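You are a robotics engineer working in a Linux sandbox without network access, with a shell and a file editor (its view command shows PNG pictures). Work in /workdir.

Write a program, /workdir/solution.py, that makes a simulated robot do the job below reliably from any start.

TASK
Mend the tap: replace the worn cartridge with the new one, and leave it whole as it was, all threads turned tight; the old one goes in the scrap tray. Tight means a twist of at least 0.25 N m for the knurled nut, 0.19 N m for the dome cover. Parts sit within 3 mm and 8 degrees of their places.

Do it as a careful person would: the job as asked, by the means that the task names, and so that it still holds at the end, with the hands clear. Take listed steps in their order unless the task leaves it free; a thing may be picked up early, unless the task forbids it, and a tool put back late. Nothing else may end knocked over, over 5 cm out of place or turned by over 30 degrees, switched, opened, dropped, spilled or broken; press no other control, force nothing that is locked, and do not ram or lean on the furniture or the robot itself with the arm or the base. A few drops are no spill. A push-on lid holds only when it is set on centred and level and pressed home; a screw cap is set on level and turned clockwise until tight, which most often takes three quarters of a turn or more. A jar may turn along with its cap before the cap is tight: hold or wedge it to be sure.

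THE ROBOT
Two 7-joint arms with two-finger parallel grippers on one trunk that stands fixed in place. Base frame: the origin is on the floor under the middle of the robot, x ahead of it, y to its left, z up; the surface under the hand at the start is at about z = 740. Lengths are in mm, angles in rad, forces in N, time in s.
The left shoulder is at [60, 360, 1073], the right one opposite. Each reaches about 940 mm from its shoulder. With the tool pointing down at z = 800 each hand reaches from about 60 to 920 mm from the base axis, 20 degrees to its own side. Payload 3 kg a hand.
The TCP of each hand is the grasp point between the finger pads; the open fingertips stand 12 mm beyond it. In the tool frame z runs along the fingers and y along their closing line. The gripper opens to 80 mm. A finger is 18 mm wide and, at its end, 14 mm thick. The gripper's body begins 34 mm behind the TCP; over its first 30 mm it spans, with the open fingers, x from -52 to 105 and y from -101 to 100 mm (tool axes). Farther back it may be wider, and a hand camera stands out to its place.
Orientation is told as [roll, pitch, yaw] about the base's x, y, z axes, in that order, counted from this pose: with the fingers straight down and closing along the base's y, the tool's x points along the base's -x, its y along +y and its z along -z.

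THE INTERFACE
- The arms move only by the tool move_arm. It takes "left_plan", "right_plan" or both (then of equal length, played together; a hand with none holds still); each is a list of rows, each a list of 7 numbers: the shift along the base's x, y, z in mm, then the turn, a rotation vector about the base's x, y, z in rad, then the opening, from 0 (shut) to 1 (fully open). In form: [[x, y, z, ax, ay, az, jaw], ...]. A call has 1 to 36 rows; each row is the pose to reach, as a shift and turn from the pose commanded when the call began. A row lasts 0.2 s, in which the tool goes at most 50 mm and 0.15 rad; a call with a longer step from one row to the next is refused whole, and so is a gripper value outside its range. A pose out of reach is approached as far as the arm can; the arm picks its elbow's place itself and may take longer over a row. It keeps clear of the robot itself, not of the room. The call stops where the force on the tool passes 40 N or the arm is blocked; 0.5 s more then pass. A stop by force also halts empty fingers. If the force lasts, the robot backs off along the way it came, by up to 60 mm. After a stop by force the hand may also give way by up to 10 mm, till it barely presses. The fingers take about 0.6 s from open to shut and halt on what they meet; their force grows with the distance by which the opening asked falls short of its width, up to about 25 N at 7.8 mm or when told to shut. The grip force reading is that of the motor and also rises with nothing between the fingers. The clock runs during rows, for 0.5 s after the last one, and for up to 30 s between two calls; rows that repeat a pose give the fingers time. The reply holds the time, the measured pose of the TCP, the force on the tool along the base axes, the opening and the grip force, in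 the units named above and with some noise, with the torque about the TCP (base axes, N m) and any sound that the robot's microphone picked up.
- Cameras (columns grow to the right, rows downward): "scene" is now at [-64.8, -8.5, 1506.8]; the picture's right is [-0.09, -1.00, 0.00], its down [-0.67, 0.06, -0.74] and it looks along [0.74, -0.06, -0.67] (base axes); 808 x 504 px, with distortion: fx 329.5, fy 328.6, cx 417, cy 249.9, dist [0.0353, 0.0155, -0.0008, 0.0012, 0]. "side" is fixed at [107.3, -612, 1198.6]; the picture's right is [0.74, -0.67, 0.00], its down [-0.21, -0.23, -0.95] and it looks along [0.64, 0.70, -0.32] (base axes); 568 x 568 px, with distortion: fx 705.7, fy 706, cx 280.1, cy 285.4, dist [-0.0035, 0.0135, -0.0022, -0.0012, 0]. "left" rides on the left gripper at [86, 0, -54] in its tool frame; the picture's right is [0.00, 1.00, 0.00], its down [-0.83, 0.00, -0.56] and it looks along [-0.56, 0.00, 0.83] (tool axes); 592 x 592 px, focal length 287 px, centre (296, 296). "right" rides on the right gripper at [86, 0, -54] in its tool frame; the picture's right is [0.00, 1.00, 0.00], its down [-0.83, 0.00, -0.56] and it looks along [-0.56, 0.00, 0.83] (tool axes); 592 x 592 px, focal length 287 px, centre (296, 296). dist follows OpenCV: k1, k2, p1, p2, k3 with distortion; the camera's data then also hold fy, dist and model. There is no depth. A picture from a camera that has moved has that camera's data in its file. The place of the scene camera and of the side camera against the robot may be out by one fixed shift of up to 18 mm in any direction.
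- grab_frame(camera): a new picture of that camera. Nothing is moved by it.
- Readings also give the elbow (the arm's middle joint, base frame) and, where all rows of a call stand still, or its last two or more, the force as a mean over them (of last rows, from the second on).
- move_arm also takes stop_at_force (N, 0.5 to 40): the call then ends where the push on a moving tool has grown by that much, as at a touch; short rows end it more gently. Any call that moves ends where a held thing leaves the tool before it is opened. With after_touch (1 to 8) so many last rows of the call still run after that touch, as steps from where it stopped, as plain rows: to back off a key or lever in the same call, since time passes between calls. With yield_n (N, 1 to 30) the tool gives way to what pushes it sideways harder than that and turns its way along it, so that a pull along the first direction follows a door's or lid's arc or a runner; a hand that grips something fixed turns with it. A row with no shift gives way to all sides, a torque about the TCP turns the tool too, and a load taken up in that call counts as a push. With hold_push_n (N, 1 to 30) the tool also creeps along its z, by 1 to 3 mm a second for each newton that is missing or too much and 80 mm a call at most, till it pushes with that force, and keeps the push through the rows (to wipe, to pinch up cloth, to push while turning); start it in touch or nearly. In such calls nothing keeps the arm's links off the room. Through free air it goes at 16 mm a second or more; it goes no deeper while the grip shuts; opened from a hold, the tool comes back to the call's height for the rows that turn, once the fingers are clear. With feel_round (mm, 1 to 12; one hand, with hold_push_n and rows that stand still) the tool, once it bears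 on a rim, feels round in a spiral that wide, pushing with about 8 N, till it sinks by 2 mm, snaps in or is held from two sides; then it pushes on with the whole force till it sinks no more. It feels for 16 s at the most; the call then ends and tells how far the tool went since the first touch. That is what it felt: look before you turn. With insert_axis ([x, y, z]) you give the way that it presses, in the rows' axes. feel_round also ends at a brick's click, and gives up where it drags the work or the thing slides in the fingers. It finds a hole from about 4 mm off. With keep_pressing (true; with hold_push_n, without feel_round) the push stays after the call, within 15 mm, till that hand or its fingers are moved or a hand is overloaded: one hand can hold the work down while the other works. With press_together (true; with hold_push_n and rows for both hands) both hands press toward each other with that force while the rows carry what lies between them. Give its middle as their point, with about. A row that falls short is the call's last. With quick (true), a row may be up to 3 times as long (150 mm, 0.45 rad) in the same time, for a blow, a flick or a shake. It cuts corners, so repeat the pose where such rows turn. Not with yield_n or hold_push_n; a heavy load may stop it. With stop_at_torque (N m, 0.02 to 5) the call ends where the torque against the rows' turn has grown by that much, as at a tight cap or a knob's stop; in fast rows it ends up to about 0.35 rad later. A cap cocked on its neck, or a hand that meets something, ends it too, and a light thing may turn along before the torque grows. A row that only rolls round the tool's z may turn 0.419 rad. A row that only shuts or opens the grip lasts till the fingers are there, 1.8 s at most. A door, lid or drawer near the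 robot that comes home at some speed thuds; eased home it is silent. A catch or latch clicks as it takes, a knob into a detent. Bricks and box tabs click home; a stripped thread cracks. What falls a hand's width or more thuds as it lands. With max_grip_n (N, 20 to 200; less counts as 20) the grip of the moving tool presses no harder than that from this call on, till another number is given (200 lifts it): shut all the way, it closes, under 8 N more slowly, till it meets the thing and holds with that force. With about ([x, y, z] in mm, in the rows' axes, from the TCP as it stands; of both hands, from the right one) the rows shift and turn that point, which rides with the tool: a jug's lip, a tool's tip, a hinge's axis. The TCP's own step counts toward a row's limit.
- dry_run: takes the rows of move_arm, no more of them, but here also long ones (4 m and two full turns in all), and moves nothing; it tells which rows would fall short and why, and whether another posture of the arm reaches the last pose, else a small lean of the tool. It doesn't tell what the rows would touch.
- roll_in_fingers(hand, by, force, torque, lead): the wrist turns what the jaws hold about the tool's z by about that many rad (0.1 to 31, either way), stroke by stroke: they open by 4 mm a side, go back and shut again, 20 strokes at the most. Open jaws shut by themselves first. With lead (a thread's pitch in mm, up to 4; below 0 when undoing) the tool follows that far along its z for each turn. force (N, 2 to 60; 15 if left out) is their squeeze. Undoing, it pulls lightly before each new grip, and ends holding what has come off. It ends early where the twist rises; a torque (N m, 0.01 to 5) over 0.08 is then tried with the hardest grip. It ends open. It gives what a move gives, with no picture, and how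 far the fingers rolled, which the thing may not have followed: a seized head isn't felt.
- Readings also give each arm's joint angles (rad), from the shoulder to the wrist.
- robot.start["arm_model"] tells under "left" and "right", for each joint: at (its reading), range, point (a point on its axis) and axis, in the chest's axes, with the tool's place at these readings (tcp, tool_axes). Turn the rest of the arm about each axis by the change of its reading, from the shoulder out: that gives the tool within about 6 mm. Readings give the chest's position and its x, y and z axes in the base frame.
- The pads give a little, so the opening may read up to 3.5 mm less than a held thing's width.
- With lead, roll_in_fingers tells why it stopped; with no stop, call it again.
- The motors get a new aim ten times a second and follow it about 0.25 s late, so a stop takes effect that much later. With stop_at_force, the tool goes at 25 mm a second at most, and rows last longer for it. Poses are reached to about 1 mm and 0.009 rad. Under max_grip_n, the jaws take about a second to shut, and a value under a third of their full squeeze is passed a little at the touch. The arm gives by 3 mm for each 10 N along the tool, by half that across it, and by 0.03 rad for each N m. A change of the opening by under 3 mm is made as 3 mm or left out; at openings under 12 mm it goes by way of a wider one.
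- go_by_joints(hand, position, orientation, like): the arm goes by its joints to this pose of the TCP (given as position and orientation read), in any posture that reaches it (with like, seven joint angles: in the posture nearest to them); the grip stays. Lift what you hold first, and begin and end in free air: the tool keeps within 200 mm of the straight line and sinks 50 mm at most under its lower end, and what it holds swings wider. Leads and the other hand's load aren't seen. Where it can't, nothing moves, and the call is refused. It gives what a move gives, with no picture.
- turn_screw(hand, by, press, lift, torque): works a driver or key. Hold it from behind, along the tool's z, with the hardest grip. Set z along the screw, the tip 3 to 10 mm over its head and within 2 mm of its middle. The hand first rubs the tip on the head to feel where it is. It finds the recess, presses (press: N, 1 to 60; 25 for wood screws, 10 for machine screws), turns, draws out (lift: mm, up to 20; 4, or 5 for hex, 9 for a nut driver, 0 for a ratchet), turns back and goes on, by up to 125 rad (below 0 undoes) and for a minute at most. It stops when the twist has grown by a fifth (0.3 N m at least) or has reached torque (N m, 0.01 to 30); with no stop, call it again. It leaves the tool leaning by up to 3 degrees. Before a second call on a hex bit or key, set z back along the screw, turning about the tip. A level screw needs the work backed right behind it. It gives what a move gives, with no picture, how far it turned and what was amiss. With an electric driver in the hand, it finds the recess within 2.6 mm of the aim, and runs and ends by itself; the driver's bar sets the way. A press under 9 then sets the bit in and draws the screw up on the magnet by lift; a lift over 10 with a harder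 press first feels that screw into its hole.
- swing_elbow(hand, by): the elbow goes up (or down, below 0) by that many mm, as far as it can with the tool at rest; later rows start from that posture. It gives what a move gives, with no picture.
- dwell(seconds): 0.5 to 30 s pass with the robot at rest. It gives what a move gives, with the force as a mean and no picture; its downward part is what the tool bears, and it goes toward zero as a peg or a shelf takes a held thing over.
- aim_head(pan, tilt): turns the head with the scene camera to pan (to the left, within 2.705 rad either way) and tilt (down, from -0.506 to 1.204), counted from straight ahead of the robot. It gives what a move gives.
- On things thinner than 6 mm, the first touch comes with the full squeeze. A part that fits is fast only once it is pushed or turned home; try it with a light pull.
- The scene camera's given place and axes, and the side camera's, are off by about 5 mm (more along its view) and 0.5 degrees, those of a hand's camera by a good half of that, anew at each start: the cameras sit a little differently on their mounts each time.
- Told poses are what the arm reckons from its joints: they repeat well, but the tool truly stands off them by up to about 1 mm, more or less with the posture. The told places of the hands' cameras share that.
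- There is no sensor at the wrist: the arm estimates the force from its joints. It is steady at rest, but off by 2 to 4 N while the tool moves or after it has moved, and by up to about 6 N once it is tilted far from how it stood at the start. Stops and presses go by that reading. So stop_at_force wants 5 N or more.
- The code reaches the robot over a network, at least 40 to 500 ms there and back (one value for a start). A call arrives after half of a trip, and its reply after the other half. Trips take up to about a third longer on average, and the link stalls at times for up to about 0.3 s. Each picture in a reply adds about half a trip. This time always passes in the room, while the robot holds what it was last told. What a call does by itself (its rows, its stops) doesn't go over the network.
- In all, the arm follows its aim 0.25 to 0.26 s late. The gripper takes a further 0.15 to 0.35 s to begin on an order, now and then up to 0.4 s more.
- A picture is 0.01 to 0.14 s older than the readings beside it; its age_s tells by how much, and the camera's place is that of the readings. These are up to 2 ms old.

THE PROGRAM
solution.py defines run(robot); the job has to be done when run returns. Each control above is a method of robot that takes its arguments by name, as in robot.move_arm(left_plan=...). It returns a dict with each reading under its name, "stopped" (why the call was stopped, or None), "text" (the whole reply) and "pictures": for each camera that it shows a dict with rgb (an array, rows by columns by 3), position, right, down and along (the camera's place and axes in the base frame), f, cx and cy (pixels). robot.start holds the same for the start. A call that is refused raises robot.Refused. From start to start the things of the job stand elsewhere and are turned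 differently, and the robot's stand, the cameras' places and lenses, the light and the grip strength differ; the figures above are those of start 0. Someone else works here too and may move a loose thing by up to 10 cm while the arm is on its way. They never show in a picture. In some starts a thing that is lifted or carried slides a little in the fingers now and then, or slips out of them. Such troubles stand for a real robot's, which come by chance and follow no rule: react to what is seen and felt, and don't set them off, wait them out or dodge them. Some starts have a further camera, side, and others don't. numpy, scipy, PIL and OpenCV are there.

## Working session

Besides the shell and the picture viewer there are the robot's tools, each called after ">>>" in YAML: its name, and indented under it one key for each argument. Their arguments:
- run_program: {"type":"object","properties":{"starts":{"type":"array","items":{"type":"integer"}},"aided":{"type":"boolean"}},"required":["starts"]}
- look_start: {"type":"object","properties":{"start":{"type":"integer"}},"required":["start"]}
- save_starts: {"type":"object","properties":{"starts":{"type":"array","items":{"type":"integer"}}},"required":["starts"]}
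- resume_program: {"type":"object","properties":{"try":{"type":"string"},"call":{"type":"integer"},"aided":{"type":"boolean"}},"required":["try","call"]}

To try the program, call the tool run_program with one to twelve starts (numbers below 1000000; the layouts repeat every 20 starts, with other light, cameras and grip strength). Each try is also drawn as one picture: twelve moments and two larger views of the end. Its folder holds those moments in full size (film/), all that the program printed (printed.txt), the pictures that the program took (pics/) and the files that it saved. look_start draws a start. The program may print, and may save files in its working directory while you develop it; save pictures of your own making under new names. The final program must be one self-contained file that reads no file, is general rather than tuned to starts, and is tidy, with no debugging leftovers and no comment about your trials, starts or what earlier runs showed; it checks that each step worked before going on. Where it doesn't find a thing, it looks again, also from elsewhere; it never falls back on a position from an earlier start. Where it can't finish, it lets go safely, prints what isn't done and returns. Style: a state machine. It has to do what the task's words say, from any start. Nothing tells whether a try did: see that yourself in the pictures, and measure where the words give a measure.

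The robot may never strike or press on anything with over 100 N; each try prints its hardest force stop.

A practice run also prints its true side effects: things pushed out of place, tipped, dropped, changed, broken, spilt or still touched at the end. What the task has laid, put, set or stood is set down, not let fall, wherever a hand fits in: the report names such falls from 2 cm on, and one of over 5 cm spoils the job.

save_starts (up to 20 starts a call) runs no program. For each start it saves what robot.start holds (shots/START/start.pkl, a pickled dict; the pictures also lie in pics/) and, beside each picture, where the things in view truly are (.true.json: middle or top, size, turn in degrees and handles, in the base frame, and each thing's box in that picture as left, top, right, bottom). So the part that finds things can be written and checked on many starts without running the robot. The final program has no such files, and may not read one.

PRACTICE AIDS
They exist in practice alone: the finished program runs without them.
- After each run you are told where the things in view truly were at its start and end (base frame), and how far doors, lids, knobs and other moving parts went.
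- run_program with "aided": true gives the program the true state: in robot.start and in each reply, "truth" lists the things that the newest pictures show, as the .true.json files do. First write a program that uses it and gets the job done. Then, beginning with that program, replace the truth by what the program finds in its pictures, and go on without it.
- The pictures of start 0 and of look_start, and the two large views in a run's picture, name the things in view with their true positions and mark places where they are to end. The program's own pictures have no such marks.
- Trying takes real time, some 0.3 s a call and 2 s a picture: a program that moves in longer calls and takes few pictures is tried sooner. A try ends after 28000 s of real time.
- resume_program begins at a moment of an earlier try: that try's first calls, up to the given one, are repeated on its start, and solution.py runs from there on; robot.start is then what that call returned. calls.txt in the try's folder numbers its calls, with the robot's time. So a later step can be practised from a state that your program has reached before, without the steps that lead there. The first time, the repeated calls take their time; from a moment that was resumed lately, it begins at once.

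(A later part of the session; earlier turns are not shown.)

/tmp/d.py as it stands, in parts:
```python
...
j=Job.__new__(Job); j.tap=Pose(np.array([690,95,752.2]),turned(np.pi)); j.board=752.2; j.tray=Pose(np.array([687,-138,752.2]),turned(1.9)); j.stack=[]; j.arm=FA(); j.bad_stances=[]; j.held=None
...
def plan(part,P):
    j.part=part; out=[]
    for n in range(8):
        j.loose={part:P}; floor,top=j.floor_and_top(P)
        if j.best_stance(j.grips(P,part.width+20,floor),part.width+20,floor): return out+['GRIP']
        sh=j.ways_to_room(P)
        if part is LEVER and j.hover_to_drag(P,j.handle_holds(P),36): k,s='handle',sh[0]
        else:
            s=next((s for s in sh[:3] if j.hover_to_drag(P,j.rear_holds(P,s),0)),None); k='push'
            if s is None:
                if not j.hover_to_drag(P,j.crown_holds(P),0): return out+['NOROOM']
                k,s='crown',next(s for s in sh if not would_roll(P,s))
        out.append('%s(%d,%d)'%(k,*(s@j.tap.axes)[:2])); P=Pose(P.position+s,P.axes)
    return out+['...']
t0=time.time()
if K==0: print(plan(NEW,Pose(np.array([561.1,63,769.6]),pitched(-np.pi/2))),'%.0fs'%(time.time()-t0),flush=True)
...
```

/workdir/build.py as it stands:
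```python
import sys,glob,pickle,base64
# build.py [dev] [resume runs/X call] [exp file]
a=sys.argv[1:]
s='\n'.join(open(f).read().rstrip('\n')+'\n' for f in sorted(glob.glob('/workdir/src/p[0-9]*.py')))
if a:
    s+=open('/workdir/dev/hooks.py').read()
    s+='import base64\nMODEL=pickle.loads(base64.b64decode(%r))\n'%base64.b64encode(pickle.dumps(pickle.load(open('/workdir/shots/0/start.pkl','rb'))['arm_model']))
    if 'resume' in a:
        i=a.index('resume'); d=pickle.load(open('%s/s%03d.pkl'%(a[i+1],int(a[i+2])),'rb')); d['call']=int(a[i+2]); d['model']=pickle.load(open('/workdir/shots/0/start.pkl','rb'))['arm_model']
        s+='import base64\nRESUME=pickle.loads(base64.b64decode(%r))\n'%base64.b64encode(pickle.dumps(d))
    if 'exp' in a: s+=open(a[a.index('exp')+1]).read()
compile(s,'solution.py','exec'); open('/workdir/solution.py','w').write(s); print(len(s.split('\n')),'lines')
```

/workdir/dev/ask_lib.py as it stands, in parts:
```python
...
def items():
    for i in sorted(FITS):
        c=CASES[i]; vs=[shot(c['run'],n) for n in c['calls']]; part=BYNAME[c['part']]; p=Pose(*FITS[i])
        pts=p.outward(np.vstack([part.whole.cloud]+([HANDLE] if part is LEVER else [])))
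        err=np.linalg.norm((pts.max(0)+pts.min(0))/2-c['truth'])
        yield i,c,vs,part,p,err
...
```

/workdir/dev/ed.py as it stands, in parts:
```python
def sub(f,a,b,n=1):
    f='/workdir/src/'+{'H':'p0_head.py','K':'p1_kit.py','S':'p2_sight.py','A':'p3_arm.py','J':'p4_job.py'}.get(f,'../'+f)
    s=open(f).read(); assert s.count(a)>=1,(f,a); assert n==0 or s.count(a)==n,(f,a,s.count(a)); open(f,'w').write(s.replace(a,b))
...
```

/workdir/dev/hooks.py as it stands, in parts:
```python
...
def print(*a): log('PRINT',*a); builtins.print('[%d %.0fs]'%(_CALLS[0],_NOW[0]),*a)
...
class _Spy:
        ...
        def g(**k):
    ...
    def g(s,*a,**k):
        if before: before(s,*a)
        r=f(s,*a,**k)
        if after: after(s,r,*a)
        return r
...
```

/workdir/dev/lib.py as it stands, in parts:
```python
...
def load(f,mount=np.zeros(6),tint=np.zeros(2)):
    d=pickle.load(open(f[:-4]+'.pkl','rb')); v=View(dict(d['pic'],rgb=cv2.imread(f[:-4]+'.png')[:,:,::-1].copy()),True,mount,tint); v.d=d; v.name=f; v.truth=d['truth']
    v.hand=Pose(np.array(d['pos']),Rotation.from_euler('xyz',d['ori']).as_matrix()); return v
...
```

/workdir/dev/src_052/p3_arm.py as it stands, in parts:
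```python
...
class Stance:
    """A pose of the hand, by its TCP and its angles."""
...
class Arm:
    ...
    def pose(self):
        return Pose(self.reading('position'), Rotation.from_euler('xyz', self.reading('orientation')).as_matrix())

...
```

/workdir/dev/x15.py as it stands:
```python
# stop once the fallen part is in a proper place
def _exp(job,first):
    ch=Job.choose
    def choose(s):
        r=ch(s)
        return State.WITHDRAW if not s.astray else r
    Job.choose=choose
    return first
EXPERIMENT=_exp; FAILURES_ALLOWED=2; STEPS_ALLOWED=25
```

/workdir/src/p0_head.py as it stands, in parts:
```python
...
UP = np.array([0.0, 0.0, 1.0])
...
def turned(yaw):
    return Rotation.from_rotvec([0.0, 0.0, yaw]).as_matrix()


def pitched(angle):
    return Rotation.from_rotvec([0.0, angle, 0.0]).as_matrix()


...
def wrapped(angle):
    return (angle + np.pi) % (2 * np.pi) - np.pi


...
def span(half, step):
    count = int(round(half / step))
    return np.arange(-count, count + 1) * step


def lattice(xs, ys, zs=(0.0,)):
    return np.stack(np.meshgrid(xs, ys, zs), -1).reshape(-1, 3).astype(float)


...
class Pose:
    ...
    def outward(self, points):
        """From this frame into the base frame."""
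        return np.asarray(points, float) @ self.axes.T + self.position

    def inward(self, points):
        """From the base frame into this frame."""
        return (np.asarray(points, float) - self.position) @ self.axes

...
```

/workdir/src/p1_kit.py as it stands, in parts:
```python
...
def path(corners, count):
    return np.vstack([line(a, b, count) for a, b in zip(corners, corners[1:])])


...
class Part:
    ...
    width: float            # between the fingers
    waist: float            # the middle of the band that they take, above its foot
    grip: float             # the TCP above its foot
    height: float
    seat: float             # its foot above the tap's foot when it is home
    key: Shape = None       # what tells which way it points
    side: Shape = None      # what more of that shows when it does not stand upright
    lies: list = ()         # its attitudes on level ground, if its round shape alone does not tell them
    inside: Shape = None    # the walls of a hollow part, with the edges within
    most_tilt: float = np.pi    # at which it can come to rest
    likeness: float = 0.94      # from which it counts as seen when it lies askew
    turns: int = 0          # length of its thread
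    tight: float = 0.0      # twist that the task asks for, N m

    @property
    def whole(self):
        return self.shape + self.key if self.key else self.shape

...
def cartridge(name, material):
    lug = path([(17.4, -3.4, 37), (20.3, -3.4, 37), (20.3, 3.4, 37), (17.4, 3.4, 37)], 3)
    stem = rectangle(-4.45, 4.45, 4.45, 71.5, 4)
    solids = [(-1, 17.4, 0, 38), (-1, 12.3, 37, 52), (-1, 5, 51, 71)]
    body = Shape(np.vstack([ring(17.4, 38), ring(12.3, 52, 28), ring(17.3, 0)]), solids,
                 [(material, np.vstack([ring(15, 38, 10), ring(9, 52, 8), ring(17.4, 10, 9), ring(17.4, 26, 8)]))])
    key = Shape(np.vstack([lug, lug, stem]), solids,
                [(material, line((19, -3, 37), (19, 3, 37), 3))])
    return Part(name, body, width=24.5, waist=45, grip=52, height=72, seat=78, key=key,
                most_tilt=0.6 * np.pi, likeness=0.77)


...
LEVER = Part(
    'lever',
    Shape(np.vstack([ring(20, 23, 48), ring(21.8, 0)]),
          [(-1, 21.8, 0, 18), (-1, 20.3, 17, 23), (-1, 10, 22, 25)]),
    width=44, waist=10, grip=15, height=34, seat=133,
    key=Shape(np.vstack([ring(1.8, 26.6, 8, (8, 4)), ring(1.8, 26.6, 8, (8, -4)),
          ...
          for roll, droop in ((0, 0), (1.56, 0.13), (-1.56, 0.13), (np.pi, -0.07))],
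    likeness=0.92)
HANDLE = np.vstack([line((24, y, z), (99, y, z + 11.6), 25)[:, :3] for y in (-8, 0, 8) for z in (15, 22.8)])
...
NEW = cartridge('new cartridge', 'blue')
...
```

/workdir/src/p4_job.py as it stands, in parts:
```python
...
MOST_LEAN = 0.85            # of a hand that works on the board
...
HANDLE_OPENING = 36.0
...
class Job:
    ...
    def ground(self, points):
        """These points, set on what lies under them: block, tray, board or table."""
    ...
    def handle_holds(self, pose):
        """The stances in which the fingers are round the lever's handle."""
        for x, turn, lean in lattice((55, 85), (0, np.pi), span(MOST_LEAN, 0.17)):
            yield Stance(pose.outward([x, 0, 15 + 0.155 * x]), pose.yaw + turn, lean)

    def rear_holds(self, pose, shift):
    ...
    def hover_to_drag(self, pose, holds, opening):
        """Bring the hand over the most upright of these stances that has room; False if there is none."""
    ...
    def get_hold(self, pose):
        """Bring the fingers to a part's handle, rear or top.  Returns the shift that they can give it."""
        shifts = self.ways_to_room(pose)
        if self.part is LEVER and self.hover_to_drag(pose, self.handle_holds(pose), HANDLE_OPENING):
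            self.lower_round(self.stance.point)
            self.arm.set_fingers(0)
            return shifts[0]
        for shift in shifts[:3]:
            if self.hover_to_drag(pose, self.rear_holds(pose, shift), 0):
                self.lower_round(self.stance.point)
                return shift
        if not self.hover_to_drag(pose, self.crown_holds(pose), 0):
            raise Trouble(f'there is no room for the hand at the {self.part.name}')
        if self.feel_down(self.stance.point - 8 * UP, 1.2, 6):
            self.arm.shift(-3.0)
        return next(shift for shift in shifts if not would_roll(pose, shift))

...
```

View /workdir/runs/058_start19/pics/453_left.png

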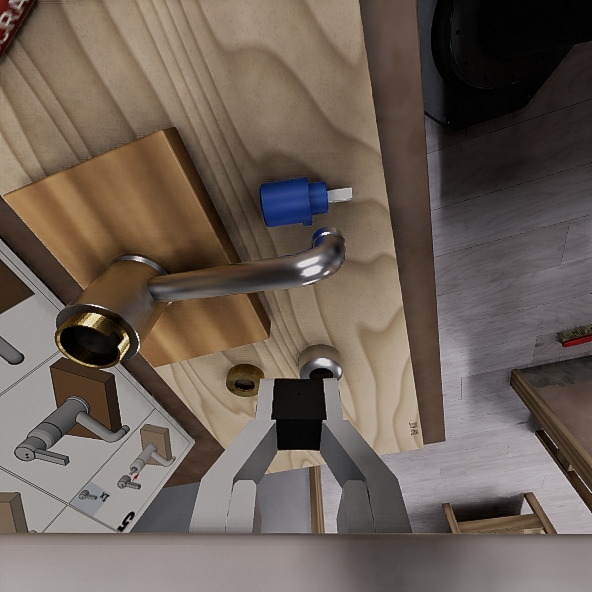

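```bash
cd /workdir && cat /tmp/ed.py && python - <<'E'
exec(open('/tmp/ed.py').read())
sub('K',"""    inside: Shape = None    # the walls""","""    handle: list = ()       # two points on a slender limb by which it can be drawn along
    inside: Shape = None    # the walls""")
sub('K',"""                most_tilt=0.6 * np.pi, likeness=0.77)""","""                handle=[(0, 0, 66), (0, 0, 72)], most_tilt=0.6 * np.pi, likeness=0.77)""")
sub('K',"""    likeness=0.92)""","""    handle=[(55, 0, 23.5), (85, 0, 28.2)], likeness=0.92)""")
sub('J','''        """The stances in which the fingers are round the lever's handle."""
        for x, turn, lean in lattice((55, 85), (0, np.pi), span(MOST_LEAN, 0.17)):
            yield Stance(pose.outward([x, 0, 15 + 0.155 * x]), pose.yaw + turn, lean)
''','''        """The stances in which the fingers are round the lever's handle or a cartridge's stem."""
        near, far = pose.outward(np.array(self.part.handle))
        along = np.arctan2(*(far - near)[1::-1])
        for share, turn, lean in lattice((0, 1), (0, np.pi), span(MOST_LEAN, 0.17)):
            yield Stance(near + share * (far - near), along + turn, lean)
''')
sub('J',"if self.part is LEVER and self.hover_to_drag(pose, self.handle_holds(pose), HANDLE_OPENING):","if self.part.handle and self.hover_to_drag(pose, self.handle_holds(pose), HANDLE_OPENING):")
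E
cat src/p3_arm.py | sed -n 1,110p
```

```text
def sub(f,a,b,n=1):
    f='/workdir/src/'+{'H':'p0_head.py','K':'p1_kit.py','S':'p2_sight.py','A':'p3_arm.py','J':'p4_job.py'}.get(f,'../'+f)
    s=open(f).read(); assert s.count(a)>=1,(f,a); assert n==0 or s.count(a)==n,(f,a,s.count(a)); open(f,'w').write(s.replace(a,b))
def between(f,start,end,new):
    f='/workdir/src/'+{'H':'p0_head.py','K':'p1_kit.py','S':'p2_sight.py','A':'p3_arm.py','J':'p4_job.py'}.get(f,'../'+f)
    s=open(f).read(); assert s.count(start)==1,(start,s.count(start)); i=s.index(start); j=s.index(end,i+1); open(f,'w').write(s[:i]+new+s[j:])

# ---------------------------------------------------------------------- arms

FULL_OPENING = 80.0
FINGERTIP = 12.0            # beyond the TCP
CAMERA_BEHIND = 86.0        # the hand's x axis points from its camera to its fingers
EASY_REACH = 780.0          # from the shoulder, with the tool pointing down


def hand_axes(yaw, lean=0.0, cant=0.0):
    """The hand's z points to its wrist; a positive lean brings its camera up, cant tips it sideways."""
    return turned(yaw) @ Rotation.from_rotvec([cant, lean, 0.0]).as_matrix()


def hand_angles(axes):
    """Yaw, lean and cant of a hand with these axes."""
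    _, _, z, w = Rotation.from_matrix(axes).as_quat()
    yaw = 2 * np.arctan2(z, w)
    cant, lean, _ = Rotation.from_matrix(turned(-yaw) @ axes).as_rotvec()
    return yaw, lean, cant


def hand_boxes(opening):
    """The left half of a hand as boxes, each by two corners: body, camera, finger and fingertip."""
    inside = opening / 2
    return np.array([[(-60, 0, 34), (52, 101, 260)], [(-100, 0, 46), (-60, 50, 130)],
                     [(-10, inside, 8), (10, inside + 24, 34)],
                     [(-9, inside, -FINGERTIP), (9, inside + 15, 8)]])


def hand_cloud(opening):
    """Points all through the front of a hand."""
    half = np.vstack([lattice(*np.linspace(low, np.minimum(high, [60, 110, 60]), 12).T)
                      for low, high in hand_boxes(opening)])
    return np.vstack([half, half * [1, -1, 1]])


def hand_depth(axes, opening):
    """How far the lowest point of a hand with these axes lies under its TCP."""
    down = -axes[2]
    down[1] = abs(down[1])
    return float((hand_boxes(opening) * down).max(1).sum(1).max())


def clearance(obstacles, hand, opening):
    """The least gap between a hand at this pose and a cloud of points."""
    local = hand.inward(obstacles)
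    local[:, 1] = abs(local[:, 1])
    return float(min(np.linalg.norm(local - np.clip(local, low, high), axis=1).min(initial=100)
                     for low, high in hand_boxes(opening)))


@dataclass(eq=False)
class Stance:
    """A pose of the hand, by its TCP and its angles."""
    point: np.ndarray
    yaw: float
    lean: float = 0.0
    cant: float = 0.0

    @classmethod
    def of(cls, pose):
        return cls(pose.position, *hand_angles(pose.axes))

    @property
    def axes(self):
        return hand_axes(self.yaw, self.lean, self.cant)

    @property
    def way_out(self):
        """The steepest way up along which the fingers slide past what is between them."""
        closing = self.axes[:, 1]
        return unit(UP - closing[2] * closing)


class Arm:
    """One arm with its camera.  It keeps track of the pose that was last commanded."""

    def __init__(self, robot, side):
        self.robot, self.side, self.reply = robot, side, robot.start
        self.sounds = ''
        model = robot.start['arm_model'][side]
        self.shoulder = (np.array(robot.start['chest position'])
                         + np.array(model['point'][0]) @ np.array(robot.start['chest axes']))
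        low, high = model['range'][-1]
        self.wrist_middle = np.sign(model['axis'][-1][2]) * (low + high) / 2
        self.wrist_play = (high - low) / 2 - 0.25
        self.opening_asked = FULL_OPENING
        self.lean = self.cant = 0.0
        self.mount, self.board_tint, self.calibrated = np.zeros(6), np.zeros(2), False
        self.outer_side = np.sign(self.shoulder[1])
        self.easy_posture = self.reading('joint angles')
        self.adopt_pose()

    def reading(self, name):
        return np.array(self.reply[f'{self.side}_{name}'], float)

    @property
    def pose(self):
        return Pose(self.reading('position'), Rotation.from_euler('xyz', self.reading('orientation')).as_matrix())

    @property
    def opening(self):
        return float(self.reading('opening'))

    @property
    def push(self):
        """The upward force on the tool."""
        return float(self.reading('force')[2])
```

```bash
cd /workdir && python build.py && cat > /tmp/d2.py <<'E'
exec(open('/tmp/d.py').read().split('t0=time.time()')[0].replace('part is LEVER and j.hover','part.handle and j.hover'))
t0=time.time()
if K==0:
    print(plan(NEW,Pose(np.array([561.1,63,769.6]),pitched(-np.pi/2))),'%.0fs'%(time.time()-t0),flush=True)
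    print(plan(NEW,Pose(np.array([561,67.3,769.6]),turned(-0.19)@pitched(-np.pi/2))),'%.0fs'%(time.time()-t0),flush=True)
while time.time()-t0<200:
    part=NEW; yaw=rng.uniform(-np.pi,np.pi)
    axes=turned(yaw)@pitched(np.pi/2)
    m=j.tap.outward([rng.uniform(95,200),rng.uniform(-60,60),0]); P=Pose(m,axes).along(-part.middle)
    pts=P.outward(part.whole.cloud); g=j.ground(pts)[:,2]
    if np.ptp(g)>1 or abs(g[0]-j.board)>1: continue
    P=Pose(P.position+(g[0]-pts[:,2].min())*UP,axes); t1=time.time()
    print(part.name[:6],j.tap.inward(m)[:2].round(),'stemdir %.0f'%(np.degrees(wrapped(yaw-np.pi))),*plan(part,P),'%.0fs'%(time.time()-t1),flush=True)
E
export OMP_NUM_THREADS=1; python /tmp/d2.py 0 > /tmp/d2_0.txt 2>&1 & python /tmp/d2.py 1 > /tmp/d2_1.txt 2>&1; wait; cat /tmp/d2_0.txt /tmp/d2_1.txt
```

```text
2212 lines
['handle(0,36)', 'handle(11,34)', 'GRIP'] 1s
['handle(0,36)', 'handle(11,34)', 'handle(21,29)', 'GRIP'] 2s
new ca [123. -55.] stemdir -131 crown(34,11) crown(-11,-34) GRIP 23s
new ca [180.  50.] stemdir 6 GRIP 0s
new ca [172.   5.] stemdir -142 push(11,34) crown(21,29) GRIP 23s
new ca [181. -60.] stemdir -23 GRIP 0s
new ca [186.   5.] stemdir 63 GRIP 0s
new ca [139. -57.] stemdir 108 crown(21,-29) GRIP 12s
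new ca [165.  18.] stemdir 45 GRIP 0s
new ca [135.  60.] stemdir -138 crown(21,29) GRIP 14s
new ca [167.  18.] stemdir -7 handle(0,36) handle(0,36) handle(21,29) GRIP 1s
new ca [136. -44.] stemdir -112 crown(0,-36) GRIP 11s
new ca [150. -23.] stemdir -100 handle(0,-36) GRIP 1s
new ca [188.  52.] stemdir 175 push(0,36) push(0,36) GRIP 22s
new ca [155. -21.] stemdir 129 push(-11,-34) crown(11,-34) GRIP 27s
new ca [130. -13.] stemdir -146 push(11,-34) crown(-21,-29) crown(34,11) crown(-21,-29) crown(34,11) push(29,-21) GRIP 55s
new ca [119.  15.] stemdir -40 push(11,34) crown(34,-11) crown(-21,29) crown(34,-11) push(-11,34) crown(34,-11) push(11,34) GRIP 51s
new ca [195. -43.] stemdir -176 crown(34,-11) GRIP 11s
new ca [128.  -9.] stemdir -18 push(-11,-34) crown(29,-21) GRIP 20s
new ca [138.   6.] stemdir -62 push(-11,34) crown(0,36) crown(29,-21) crown(0,36) GRIP 38s
new ca [174.   5.] stemdir 10 GRIP 0s
new ca [178. -24.] stemdir 119 push(0,-36) GRIP 5s
new ca [123.  30.] stemdir 73 handle(11,34) GRIP 1s
new ca [146.  58.] stemdir 101 GRIP 0s
new ca [171.   5.] stemdir -14 GRIP 0s
new ca [112.  56.] stemdir 100 crown(11,34) GRIP 10s
new ca [159.  50.] stemdir -80 crown(0,36) GRIP 13s
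new ca [151.  -5.] stemdir 14 handle(11,-34) handle(0,-36) crown(36,0) GRIP 10s
new ca [162.  42.] stemdir 22 GRIP 0s
new ca [149.  30.] stemdir -177 crown(34,11) crown(34,11) GRIP 17s
new ca [181.  22.] stemdir 53 GRIP 0s
new ca [115.  36.] stemdir -77 crown(11,34) GRIP 10s
new ca [187.  -3.] stemdir -50 GRIP 0s
new ca [183. -26.] stemdir -101 handle(11,-34) GRIP 1s
new ca [162.  37.] stemdir 77 GRIP 0s
new ca [139.  11.] stemdir -38 push(0,36) crown(-21,29) crown(34,-11) crown(-21,29) push(34,-11) crown(34,-11) handle(11,34) GRIP 49s
new ca [166.  50.] stemdir 9 GRIP 0s
new ca [188.  19.] stemdir -62 handle(29,21) handle(11,34) push(0,36) GRIP 3s
new ca [176. -35.] stemdir 88 push(0,-36) GRIP 3s
new ca [134. -22.] stemdir 59 push(11,-34) crown(0,-36) GRIP 13s
```

```bash
cd /workdir && python build.py dev resume runs/058_start19 405 exp dev/x15.py
```

```text
2334 lines
```

>>> resume_program:
  try: "058_start19"
  call: 405
  aided: true

```text
start 19: the program ran to its end; ended at 808 s after 23 calls; force stops 0; side effects: none; picture: runs/059_start19/film.png
truly, at the start (base frame, mm): new cartridge middle [552.0, -157.0, 788.0], turned 135.0 degrees; dome cover middle [690.0, 95.0, 869.0], turned -90.0 degrees; mixer lever middle [651.0, 95.0, 902.0], turned -90.0 degrees; scrap top [687.0, -138.0, 756.0], turned -161.0 degrees; scrap tray middle [687.0, -138.0, 766.0], turned -161.0 degrees; old mixer tap middle [626.0, 95.0, 810.0], turned -90.0 degrees; tap kit board middle [620.0, 95.0, 746.0], turned -90.0 degrees
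truly, at the end (base frame, mm): new cartridge middle [527.0, 76.0, 770.0], turned 80.0 degrees; knurled nut middle [671.0, 275.0, 759.0], turned -91.0 degrees; dome cover middle [571.0, 276.0, 764.0], turned -22.0 degrees; mixer lever middle [574.0, -325.0, 769.0], turned 11.0 degrees; worn cartridge middle [684.0, -140.0, 792.0], turned -90.0 degrees; scrap top [687.0, -138.0, 756.0], turned -161.0 degrees; folded work shorts middle [652.0, -536.0, 764.0], turned -89.0 degrees; folded work shorts middle [634.0, -551.0, 748.0], turned -91.0 degrees
[408 740s] DRAG: there is no room for the hand at the new cartridge
[418 767s] DRAG: there is no room for the hand at the new cartridge
[427 796s] DRAG: there is no room for the hand at the new cartridge
[428 808s] Not done: the new cartridge is not fast in its place; the knurled nut is not fast in its place; the dome cover is not fast in its place; the lever is not fast in its place.
```

```bash
cd /workdir && cut -c1-200 runs/059_start19/log.txt | head -20; sed -n 400,440p runs/059_start19/calls.txt | cut -c1-200; sed -n 110,231p src/p3_arm.py
```

```text
 405    0.0 STATE PICK_UP new cartridge left
 407  739.9    move l 9 [ 33.2 302.7  20. ] 0.00  -> [575.2, 394.7, 972.2] [0.004, 0.003, 1.246] F [-1.9, -0.6, -1.3] Mz -0.04 op 0.0 25.1 
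 408  739.9    picture left
 408  739.9 SPOT [568.2 375.2 752.2]
 408  739.9 STANCE None
 408  739.9 STATE DRAG new cartridge left
 408  739.9 STANCE None
 408  739.9 STANCE None
 408  739.9 STANCE None
 408  739.9 STANCE None
 408  739.9 STANCE None
 408  739.9 PRINT DRAG: there is no room for the hand at the new cartridge
 408  739.9 STATE RECOVER new cartridge left
 409  750.8    move l 2 [0. 0. 0.] 0.00  -> [575.2, 394.8, 972.0] [0.004, 0.002, 1.246] F [-1.7, 0.3, -1.6] Mz -0.07 op 14.0 0.1 
 409  750.8 STATE CHOOSE new cartridge left
 409  750.8 STATE CHECK_PLACE new cartridge left
 411  755.5    move l 19 [ -29.7 -338.6  -20. ] -2.20  -> [546.0, 56.5, 951.6] [0.004, 0.002, -0.957] F [-2.1, 1.6, 1.0] Mz 0.07 op 14.0 0.1 
 412  755.5    picture left
 414  760.3    move l 19 [-5.2 35.3  0. ] 2.20  -> [540.1, 91.8, 951.5] [0.0, -0.005, 1.249] F [-2.6, -0.1, -1.5] Mz 0.01 op 14.0 0.1 
 415  760.3    picture left
400 731.2 s move_arm
401 732.0 s move_arm
402 732.2 s grab_frame
403 732.5 s dry_run
404 737.0 s move_arm
405 737.1 s grab_frame
406 737.4 s dry_run
407 739.9 s move_arm
408 740.0 s grab_frame
409 750.8 s move_arm
410 751.0 s dry_run
411 755.5 s move_arm
412 755.6 s grab_frame
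413 755.9 s dry_run
414 760.3 s move_arm
415 760.5 s grab_frame
416 764.4 s dry_run
417 766.8 s move_arm
418 766.9 s grab_frame
419 779.3 s dry_run
420 783.7 s move_arm
421 783.8 s grab_frame
422 784.2 s dry_run
423 788.6 s move_arm
424 788.7 s grab_frame
425 793.4 s dry_run
426 795.9 s move_arm
427 796.0 s grab_frame
428 808.3 s move_arm

    @property
    def twist(self):
        return float(self.reading('moment')[2])

    @property
    def upper_arm_roll(self):
        return abs(self.reading('joint angles')[2])

    def listen(self):
        """Forget the sounds that came so far."""
        self.sounds = ''

    def heard(self, *sounds):
        """Which of these sounds came last, or None."""
        return next(reversed(re.findall('|'.join(sounds), self.sounds)), None)

    def play(self, poses, **options):
        self.reply = self.robot.move_arm(**{f'{self.side}_plan': self.rows(poses)}, **options)
        self.sounds += ''.join(re.findall('heard:(.*)', self.reply['text']))

    def adopt_pose(self):
        self.aim = self.pose
        self.yaw = self.wrist_yaw(hand_angles(self.aim.axes)[0], self.aim.position)

    def easy_yaw(self, point):
        """The yaw in the middle of what the wrist allows over this point."""
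        return np.arctan2(*(point - self.shoulder)[1::-1]) + self.wrist_middle

    def wrist_yaw(self, yaw, point):
        middle = self.easy_yaw(point)
        return middle + wrapped(yaw - middle)

    def stretch(self, point):
        return apart(point, self.shoulder)

    def rows(self, poses):
        rows, last = [], np.zeros(3)
        for pose in poses:
            turn = Rotation.from_matrix(pose.axes @ self.aim.axes.T).as_rotvec()
            if np.linalg.norm(turn - last) > np.pi:     # past a half turn it has to go on the same way round
                turn -= 2 * np.pi * unit(turn)
            rows.append(np.r_[pose.position - self.aim.position, turn, self.opening_asked / FULL_OPENING].tolist())
            last = turn
        return rows

    def way(self, to, angles, step, turn):
        """The poses on the straight way to a point and to these angles of the hand, and each one's turn."""
        first = np.array([self.yaw, self.lean, self.cant])
        astray = Rotation.from_matrix(hand_axes(*first).T @ self.aim.axes).as_rotvec()
        angle = abs(angles - first).sum() + np.linalg.norm(astray)
        count = int(max(1, np.ceil(np.linalg.norm(to - self.aim.position) / step), np.ceil(angle / turn - 0.05)))
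        return [Pose(self.aim.position + share * (to - self.aim.position),
                     hand_axes(*(first + share * (angles - first)))
                     @ Rotation.from_rotvec((1 - share) * astray).as_matrix())
                for share in np.arange(1, count + 1) / count], angle / count

    def can_reach(self, stance, via_height):
        """Whether the hand can come down on a stance from that height."""
        point, yaw = stance.point, stance.yaw
        if abs(yaw - self.easy_yaw(point)) > self.wrist_play or self.stretch(point) > EASY_REACH + 20:
            return False
        poses = self.way(at_height(point, via_height), np.array([yaw, 0.0, 0.0]), 400, 1.0)[0]
        poses += [Pose(poses[-1].position, stance.axes), Pose(point, stance.axes)]
        return 'every row is in reach' in self.robot.dry_run(**{f'{self.side}_plan': self.rows(poses)})['text']

    def move(self, to=None, yaw=None, lean=None, cant=None, opening=None, step=35.0, turn=0.12, rest=0, **options):
        """Go straight to a pose; what is left out stays.  Returns why the move was stopped, or None."""
        to = self.aim.position if to is None else np.array(to, float)
        angles = np.array([old if new is None else new
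                           for old, new in ((self.yaw, yaw), (self.lean, lean), (self.cant, cant))])
        if opening is not None:
            self.opening_asked = float(np.clip(opening, 0, FULL_OPENING))
        poses, turn = self.way(to, angles, step, turn)
        poses += poses[-1:] * rest
        self.yaw, self.lean, self.cant = angles
        per_call = int(min(36, 3.0 / max(turn, 0.01)))
        for first in range(0, len(poses), per_call):
            batch = poses[first:first + per_call]
            self.play(batch, **options)
            self.aim = batch[-1]
            if self.reply['stopped']:
                self.adopt_pose()
                if 'left the tool' in self.reply['stopped']:
                    raise Slip(f'a part has slipped out of the {self.side} hand')
                return self.reply['stopped']
        return None

    def shift(self, dz, **options):
        return self.move(self.aim.position + dz * UP, **options)

    def go(self, to=None, yaw=None, **options):
        """Move through free air, and check that the hand got there."""
        to = self.aim.position if to is None else to
        yaw = self.yaw if yaw is None else yaw
        for allowed in (1.5, 4.0, 4.0):
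            if self.move(to, yaw, **options):
                break
            if np.linalg.norm(self.pose.position - to) < allowed:
                return
            self.adopt_pose()
        raise Trouble(f'the {self.side} hand did not get where it should')

    def set_fingers(self, opening, **options):
        self.move(opening=opening, rest=1, **options)

    def feel_in(self, radius):
        """Feel round under a light push till the held part sinks in."""
        self.play([self.aim] * 4, hold_push_n=8, feel_round=radius)
        self.adopt_pose()

    def untwist(self):
        """Take an easy posture with the hand where it is."""
        with suppress(self.robot.Refused):
            self.reply = self.robot.go_by_joints(
                hand=self.side, position=self.reading('position').tolist(),
                orientation=self.reading('orientation').tolist(), like=self.easy_posture.tolist())
        self.adopt_pose()

    def look(self):
        picture = self.robot.grab_frame(camera=self.side)['pictures'][self.side]
        return View(picture, True, self.mount, self.board_tint)
```

```bash
cd /workdir && python build.py && cat > /tmp/d3.py <<'E'
exec(open('/tmp/d.py').read().split('t0=time.time()')[0].replace('part is LEVER and j.hover','part.handle and j.hover'))
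import pickle
d=pickle.load(open('/workdir/runs/059_start19/s408.pkl','rb')) if os.path.exists('/workdir/runs/059_start19/s408.pkl') else None
print({k:v for k,v in d.items() if k not in('model',)})
E
python /tmp/d3.py 0 2>&1 | cut -c1-2500; sed -n 1,125p dev/hooks.py
```

```text
2212 lines
{'state': 'RECOVER', 'job': ('D', [(('V', 'board'), ('V', np.float64(752.2))), (('V', 'measured'), ('V', True)), (('V', 'tap'), ('O', array([688.2 ,  95.18, 752.2 ]), array([[-1., -0.,  0.],
       [ 0., -1.,  0.],
       [ 0.,  0.,  1.]]))), (('V', 'tray'), ('O', array([ 685.53, -138.91,  752.38]), array([[ 0.95, -0.32,  0.  ],
       [ 0.32,  0.95,  0.  ],
       [ 0.  ,  0.  ,  1.  ]]))), (('V', 'stack'), ('L', [])), (('V', 'loose'), ('D', [(('P', 'lever'), ('O', array([ 566.49, -286.34,  751.87]), array([[ 0.16,  0.99,  0.  ],
       [-0.99,  0.16,  0.  ],
       [ 0.  ,  0.  ,  1.  ]]))), (('P', 'dome cover'), ('O', array([569.71, 275.43, 752.08]), array([[1., 0., 0.],
       [0., 1., 0.],
       [0., 0., 1.]]))), (('P', 'knurled nut'), ('O', array([670.05, 274.17, 752.26]), array([[1., 0., 0.],
       [0., 1., 0.],
       [0., 0., 1.]]))), (('P', 'worn cartridge'), ('O', array([ 684.9 , -139.97,  756.32]), array([[-1.,  0.,  0.],
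       [-0., -1.,  0.],
       [ 0.,  0.,  1.]]))), (('P', 'new cartridge'), ('O', array([560.98,  67.31, 768.65]), array([[-0.11,  0.15, -0.98],
       [-0.49,  0.85,  0.19],
       [ 0.86,  0.5 , -0.02]])))])), (('V', 'tight'), ('S', [])), (('V', 'fastened'), ('S', [])), (('V', 'scrapped'), ('V', True)), (('V', 'part'), ('P', 'new cartridge')), (('V', 'held'), ('V', None)), (('V', 'spot'), ('V', array([568.24, 375.2 , 752.2 ]))), (('V', 'astray'), ('V', True)), (('V', 'proud'), ('V', 0.0)), (('V', 'slipped'), ('V', False)), (('V', 'retakes'), ('V', 2)), (('V', 'stance'), ('V', None))]), 'arm': 0, 'arms': [('D', [(('V', 'side'), ('V', 'left')), (('V', 'sounds'), ('V', ' pop thud thud')), (('V', 'shoulder'), ('V', array([  60.17,  359.79, 1072.9 ]))), (('V', 'wrist_middle'), ('V', np.float64(-0.7854000000000001))), (('V', 'wrist_play'), ('V', 2.61234)), (('V', 'opening_asked'), ('V', 0.0)), (('V', 'lean'), ('V', np.float64(0.0))), (('V', 'cant'), ('V', np.float64(0.0))), (('V', 'mount'), ('V', array([-1.37,  0.2 , -1.48,  0.  ,  0.  ,  0.  ]))), (('V', 'board_tint'), ('V', array([0.11, 0.15]))), (('V', 'calibrated'), ('V', True)), (('V', 'outer_side'), ('V', np.float64(1.0))), (('V', 'easy_posture'), ('V', array([ 0.12, -0.26,  0.09,  2.19,  0.02,  1.21,  0.19]))), (('V', 'aim'), ('O', array([574.61, 394.16, 972.2 ]), array([[ 0.32, -0.95,  0.  ],
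       [ 0.95,  0.32,  0.  ],
       [ 0.  ,  0.  ,  1.  ]]))), (('V', 'yaw'), ('V', np.float64(1.2467371007019357)))]), ('D', [(('V', 'side'), ('V', 'right')), (('V', 'sounds'), ('V', '')), (('V', 'shoulder'), ('V', array([  60.03, -360.21, 1072.9 ]))), (('V', 'wrist_middle'), ('V', np.float64(0.7854000000000001))), (('V', 'wrist_play'), ('V', 2.61234)), (('V', 'opening_asked'), ('V', 36.5)), (('V', 'lean'), ('V', np.float64(0.0))), (('V', 'cant'), ('V', np.float64(0.0))), (('V', 'mount'), ('V', array([-0.87,  1.51, -1.53, -0.  ,  0.01,  0.  ]))), (('V', 'board_tint'), ('V', array([0.1 , 0.17]))), (('V', 'calibrated'), ('V', True)), (('V', 'outer_side'), ('V', np.float64(-1.0))), (('V', 'easy_posture'), ('V', array([ 0.29, -0.1 ,  0.09,  1.99,  0.01,  1.24,  0.38]))), (('V', 'aim'), ('O', array([ 400.  , -486.29, 1092.2 ]), array([[1., 0., 0.],
       [0., 1., 0.],
       [0., 0., 1.]]))), (('V', 'yaw'), ('V', np.float64(0.0)))])], 'replies': [{'stopped': None, 'text': "time_s: 739.9\nleft_position: [575.2, 394.7, 972.2]\nleft_orientation: [0.004, 0.003, 1.246]\nleft_force: [-1.9, -0.6, -1.3]\nleft_moment: [0.09, -0.25, -0.04]\nleft_opening: 0.0\nleft_grasp_force: 25.1\nleft_joint angles: [0.237, 0.042, -0.305, 2.295, 0.021, 0.812, 1.164]\nleft_elbow: [155.1, 363.0, 1385.0]\nright_position: [398.7, -485.9, 1091.4]\nright_orientation: [0.004, -0.001, 0.002]\nright_force: [0.5, -0.5, 1.6]\nright_moment: [0.11, 0.19, 0.18]\nright_opening: 36.7\nright_grasp_force: 0.1\nright_joint angles: [-0.15, -0.613, -0.185, 2.592, -0.112, 1.155, -0.258]\nright_elbow: [-56.0, -358.0, 1378.1]\nleft joints allow a turn about the tool's z of: [4.712, -0.873]\nchest position: [-0.0, -0.4, 1072.9]\nchest axes: [[1.0, 0.0001, 0.0], [-0.0001, 1.0, 0.0002], [0.0, -0.0002, 1.0]]\nhead pan, tilt: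 [-0.073, 0.773]", 'time_s': 739.9, 'left_position': [575.2, 394.7, 972.2], 'left_orientation': [0.004, 0.003, 1.246], 'left_force': [-1.9, -0.6, -1.3], 'left_moment': [0.09, -0.25, -0.04], 'left_opening': 0.0, 'left_grasp_force': 25.1, 'left_joint angles': [0.237, 0.042, -0.305, 2.295, 0.021, 0.812, 1.164], 'left_elbow': [155.1, 363.0, 1385.0], 'right_position': [398.7, -485.9, 1091.4], 'right_orientation': [0.004, -0.001, 0.002], 'right_force': [0.5, -0.5, 1.6], 'right_moment': [0.11, 0.19, 0.18], 'right_opening': 36.7, 'right_grasp_force': 0.1, 'right_joint angles': [-0.15, -0.613, -0.185, 2.592, -0.112, 1.155, -0.258], 'right_elbow': [-56.0, -358.0, 1378.1], "left joints allow a turn about the tool's z of": [4.712, -0.873], 'chest position': [-0.0, -0.4, 1072.9], 'chest axes': [[1.0, 0.0001, 0.0], [-0.0001, 1.0, 0.0002], [0.0, -0.0002, 1.0]], 'head pan, tilt': [-0.073, 0.773], 'truth': [{'name': 'new cartridge', 'centre': [527.0, 76.0, 770.0], 'size': [35.0, 38.0, 72.0], 'yaw': 80.0, 'tilt': 90, 'foot_top_z': [746.0, 794.0]}, {'name': 'knurled nut', 'centre': [671.0, 275.0, 759.0], 'size': [49.0, 49.0, 14.0], 'yaw': -91.0, 'tilt': 0, 'foot_top_z': [752.0, 766.0]}, {'name': 'dome cover', 'centre': [571.0, 276.0, 764.0], 'size': [55.0, 55.0, 25.0], 'yaw': -22.0, 'tilt': 0, 'foot_top_z': [752.0, 777.0]}, {'name': 'mixer lever', 'centre': [574.0, -325.0, 769.0], 'size': [44.0, 123.0, 34.0], 'yaw': 11.0, 'tilt': 0, 'foot_top_z': [752.0, 786.0]}, {'name': 'worn cartridge', 'centre': [684.0, -140.0, 792.0], 'size': [35.0, 38.0, 72.0], 'yaw': -90.0, 'tilt'


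# ===================== dev hooks (not part of the final program) =====================
import pickle, time, traceback, builtins
_LOG=open('log.txt','w'); _J=[None]; _CALLS=[0]; _T={}; _NOW=[0]; _NP=[0]
def log(*a): builtins.print('%4d %6.1f'%(_CALLS[0],_NOW[0]),*a,file=_LOG,flush=True)
def print(*a): log('PRINT',*a); builtins.print('[%d %.0fs]'%(_CALLS[0],_NOW[0]),*a)
np.set_printoptions(precision=1,suppress=True,linewidth=200)
_TN={'lever':'mixer lever','tap':'old mixer tap','tray':'scrap tray'}
def _tp(name):
    t=_T.get(_TN.get(name,name))
    if not t: return None
    c=np.array(t['centre'],float); a=np.radians(t['yaw']-90)
    c=c-heading(a)*{'lever':39.3,'new cartridge':1.5,'worn cartridge':1.5,'tap':64}.get(name,0); c[2]=t['foot_top_z'][0]; return c,a,t['tilt'],t['_t']
def _err(name,p):
    t=_tp(name)
    if p is None: return 'None (truth %s)'%(t and (t[0],t[2]),)
    s='%s yaw %.1f tilt %.1f'%(p.position,np.degrees(p.yaw),np.degrees(p.tilt))
    return s if t is None else s+' ERR %s %.1f truetilt %s%s'%(p.position-t[0],np.degrees(wrapped(p.yaw-t[1])),t[2],' stale' if t[3]<_NOW[0]-.01 else '')
class _Spy:
    def __init__(s,r): s.r=r; s.start=r.start; s.Refused=r.Refused
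    def __getattr__(s,n):
        f=getattr(s.r,n)
        def g(**k):
            _CALLS[0]+=1; r=f(**k); _NOW[0]=r.get('time_s',_NOW[0])
            if n=='grab_frame':
                for t in r.get('truth') or []:
                    o=_T.get(t['name']); j=_J[0]
                    if o and 'centre' in t and np.linalg.norm(np.subtract(o['centre'],t['centre']))>6 and not (j.part and t['name'].endswith(j.part.name)) and 'shorts' not in t['name']: log('TRUTH MOVED',t['name'],o['centre'],o.get('yaw'),'->',t['centre'],t.get('yaw'),t.get('tilt'))
                    _T[t['name']]=dict(t,_t=_NOW[0])
                j=_J[0]; cam=k['camera']; a=[a for a in j.arms if a.side==cam]
                pickle.dump({'truth':r.get('truth'),'cam':cam,'mount':a[0].mount if a else None,'tint':a[0].board_tint if a else None,'hand':(a[0].pose.position,a[0].pose.axes) if a else None,'part':j.part and j.part.name,'stack':[p.name for p in j.stack],'held':j.held and (j.held.position,j.held.axes),'tap':j.tap and (j.tap.position,j.tap.axes)},open('m%03d.pkl'%_CALLS[0],'wb'))
                log('   picture',cam)
            elif n=='dry_run':
                if 'every row is in reach' not in r['text']: log('   dry',r['text'][:230].replace('\n',' '))
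            else:
                h=k.get('hand') or ('left' if 'left_plan' in k else 'right'); rows=k.get(h+'_plan')
                extra=[l[:110] for l in r['text'].split('\n') if not l.startswith(('left_','right_','time_s','chest','head pan','stops so','left joints','right joints'))]
                log('  ',n[:4],h[0],len(rows or []),np.array(rows[-1][:3]) if rows else '','%.2f'%rows[-1][5] if rows else '',{a:b for a,b in k.items() if 'plan' not in a} or '','->',r[h+'_position'],r[h+'_orientation'],'F',r[h+'_force'],'Mz',r[h+'_moment'][2],'op',r[h+'_opening'],r[h+'_grasp_force'],extra or '',*(['J',np.array(r[h+'_joint angles'])] if JOINTS else []))
            return r
        return g
def _wrap(cls,name,after=None,before=None):
    f=getattr(cls,name)
    def g(s,*a,**k):
        if before: before(s,*a)
        r=f(s,*a,**k)
        if after: after(s,r,*a)
        return r
    setattr(cls,name,g)
def _snap(s,n):
    log('STATE',n,s.part and s.part.name,s.arm.side)
    d={k:v for k,v in vars(s).items() if k not in('robot','arms','arm','bad_stances')}
    def enc(v):
        if isinstance(v,Part): return ('P',v.name)
        if isinstance(v,Stance): return ('V',None)
        if isinstance(v,Pose): return ('O',v.position,v.axes)
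        if isinstance(v,(list,set)): return ('L' if isinstance(v,list) else 'S',[enc(x) for x in v])
        if isinstance(v,dict): return ('D',[(enc(a),enc(b)) for a,b in v.items()])
        return ('V',v)
    pickle.dump({'state':n,'job':enc(d),'arm':s.arms.index(s.arm),'arms':[enc({k:v for k,v in vars(a).items() if k not in('robot','reply')}) for a in s.arms],'replies':[{k:v for k,v in a.reply.items() if k!='pictures'} for a in s.arms]},open('s%03d.pkl'%_CALLS[0],'wb'))
for _s in State:
    if _s is not State.END: _wrap(Job,_s.name.lower(),before=lambda s,n=_s.name:_snap(s,n))
_wrap(Job,'look_at_tap',lambda s,r,*a:log('TAP',_err('tap',s.tap),np.round(match(r,tap_shape(s.stack),s.tap),2).tolist()))
_wrap(Job,'fit_camera',lambda s,r,*a:log('CAL',s.arm.side,s.arm.mount[:3],s.arm.mount[3:]*1000,'board %.1f'%s.board,_err('tap',s.tap),[round(match(v,tap_shape(s.stack),s.tap)[0],2) for v in a[0]]))
_wrap(Job,'locate',lambda s,r,p:log('LOCATE',p.name,_err(p.name,r)))
_wrap(Job,'locate_tray',lambda s,r:log('TRAY',_err('tray',s.tray)))
_wrap(Job,'free_spot',lambda s,r,*a:log('SPOT',r))
_wrap(Job,'look_at_held',lambda s,r:log('HELD',s.part.name,r,s.held.outward(s.part.grip*UP),'tilt %.1f'%np.degrees(s.held.tilt),'|',_err(s.part.name,s.arm.pose.times(s.held))))
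_wrap(Job,'best_stance',lambda s,r,*a:log('STANCE',r and (r.point,round(r.yaw,2),round(r.lean,2),round(r.cant,2))))
_fa=find_askew
def find_askew(views,part,*a):
    p=_fa(views,replace(part,likeness=-9),*a)
    if p is None: log('ASKEW colour',part.name); return None
    q,c=np.mean([match(v,part.from_any_side,p) for v in views],axis=0)
    log('ASKEW %.2f %.2f'%(q,c),part.name,'tilt %.0f'%np.degrees(p.tilt),'mid',p.along(part.height/2).position,'| truth',*[v for k,v in _T.get(_TN.get(part.name,part.name),{}).items() if k in('centre','tilt')]); return p if q+.4*c>part.likeness else None
_fr=find_resting; _fs=find_seated
def find_resting(view,part,*a):
    r=_fr(view,part,*a); log('LEADS',[(round(w),*m[:2].round().astype(int).tolist()) for w,m in r[:4]],'| truth',_T.get(_TN.get(part.name,part.name),{}).get('centre')); return r
def find_seated(views,part,*a):
    r=_fs(views,part,*a); log('SEATED',part.name,_err(part.name,r)); return r
_wrap(Arm,'untwist',lambda s,r:log('UNTWIST',s.side,s.reading('joint angles')),lambda s:log('TWISTED',s.side,s.reading('joint angles')))
_wrap(Job,'released_twist',lambda s,r:log('TWIST %.2f'%r))
_wrap(Job,'sink',lambda s,r,h:log('SINK',r,'foot',s.foot-at_height(s.tap.position,h)))
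_st=stem_turn
def stem_turn(view,seat):
    r=_st(view,seat); log('STEM %.1f true %s'%(np.degrees(r),(_T['new cartridge']['yaw']-_T['old mixer tap']['yaw']) if 'new cartridge' in _T else None)); return r
_wrap(Job,'bears_pull',lambda s,r,p:log('PULL',p,r,repr(s.arm.sounds)))
def run(robot):
    t0=time.process_time(); spy=_Spy(robot); first=State.FIND_TAP
    if RESUME:
        spy.start=dict(robot.start,**{k:v for k,v in RESUME['replies'][RESUME['arm']].items() if k not in robot.start}); spy.start.setdefault('arm_model',RESUME['model'])
    if 'arm_model' not in spy.start: spy.start=dict(spy.start,arm_model=MODEL)
    job=_J[0]=Job(spy)
    if RESUME:
        def dec(v):
            t=v[0]
            if t=='P': return {p.name:p for p in (LEVER,DOME,NUT,WORN,NEW)}[v[1]]
            if t=='O': return Pose(v[1],v[2])
            if t in 'LS': return (list if t=='L' else set)(dec(x) for x in v[1])
            if t=='D': return {dec(a):dec(b) for a,b in v[1]}
            return v[1]
        job.measured=True; vars(job).update(dec(RESUME['job'])); job.arm=job.arms[RESUME['arm']]; first=State[RESUME['state']]; _CALLS[0]=RESUME['call']
        for a,d,r in zip(job.arms,RESUME['arms'],RESUME['replies']): vars(a).update(dec(d)); a.reply=r; vars(a).pop('spin',0)
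    try:
        if EXPERIMENT: first=EXPERIMENT(job,first)
        if first: job.run(first)
    except Exception: print(traceback.format_exc()[-900:])
    log('END cpu %.0f'%(time.process_time()-t0))
RESUME=None; EXPERIMENT=None; JOINTS=False
```

```bash
cd /workdir && python - <<'E'
exec(open('/tmp/ed.py').read())
sub('K',"handle=[(0, 0, 66), (0, 0, 72)]","handle=[(0, 0, 66), (0, 0, 75)]")
sub('K',"# two points on a slender limb by which it can be drawn along","# two places for the TCP along a slender limb by which it can be drawn")
E
python build.py && cat > /tmp/d3.py <<'E'
exec(open('/tmp/d.py').read().split('t0=time.time()')[0].replace('part is LEVER and j.hover','part.handle and j.hover'))
j.tap=Pose(np.array([688.2,95.2,752.2]),turned(np.pi))
for dx in (0,3,6,10,15,20):
    print(dx,plan(NEW,Pose(np.array([561+dx,67.3,768.7]),turned(-0.19)@pitched(-np.pi/2))),flush=True)
E
OMP_NUM_THREADS=1 python /tmp/d3.py 0; python build.py dev resume runs/058_start19 405 exp dev/x15.py
```

```text
2212 lines
0 ['handle(0,36)', 'handle(11,34)', 'handle(21,29)', 'GRIP']
3 ['crown(-29,21)', 'crown(34,11)', 'handle(11,34)', 'handle(21,29)', 'GRIP']
6 ['crown(-29,21)', 'crown(34,11)', 'handle(11,34)', 'handle(21,29)', 'GRIP']
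10 ['crown(-29,21)', 'crown(34,11)', 'crown(34,11)', 'GRIP']
15 ['crown(-29,21)', 'crown(34,11)', 'crown(34,11)', 'handle(0,36)', 'handle(21,29)', 'GRIP']
20 ['crown(34,11)', 'handle(0,36)', 'handle(11,34)', 'handle(21,29)', 'GRIP']
2334 lines
```

>>> resume_program:
  try: "058_start19"
  call: 405
  aided: true

```text
start 19: the program ran to its end; ended at 1535 s after 322 calls; force stops 0; side effects: none; picture: runs/060_start19/film.png
truly, at the start (base frame, mm): new cartridge middle [552.0, -157.0, 788.0], turned 135.0 degrees; dome cover middle [690.0, 95.0, 869.0], turned -90.0 degrees; mixer lever middle [651.0, 95.0, 902.0], turned -90.0 degrees; scrap top [687.0, -138.0, 756.0], turned -161.0 degrees; scrap tray middle [687.0, -138.0, 766.0], turned -161.0 degrees; old mixer tap middle [626.0, 95.0, 810.0], turned -90.0 degrees; tap kit board middle [620.0, 95.0, 746.0], turned -90.0 degrees
truly, at the end (base frame, mm): new cartridge middle [538.0, 82.0, 768.0], turned -110.0 degrees; knurled nut middle [671.0, 275.0, 759.0], turned -91.0 degrees; dome cover middle [571.0, 276.0, 764.0], turned -22.0 degrees; mixer lever middle [574.0, -325.0, 769.0], turned 11.0 degrees; worn cartridge middle [684.0, -140.0, 792.0], turned -90.0 degrees; scrap top [687.0, -138.0, 756.0], turned -161.0 degrees; folded work shorts middle [652.0, -536.0, 764.0], turned -89.0 degrees; folded work shorts middle [634.0, -551.0, 748.0], turned -91.0 degrees
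[627 1250s] CHECK_PLACE: the new cartridge is not to be found
[725 1522s] CHECK_PLACE: the new cartridge is not to be found
[727 1535s] Not done: the new cartridge is not fast in its place; the knurled nut is not fast in its place; the dome cover is not fast in its place; the lever is not fast in its place.
```

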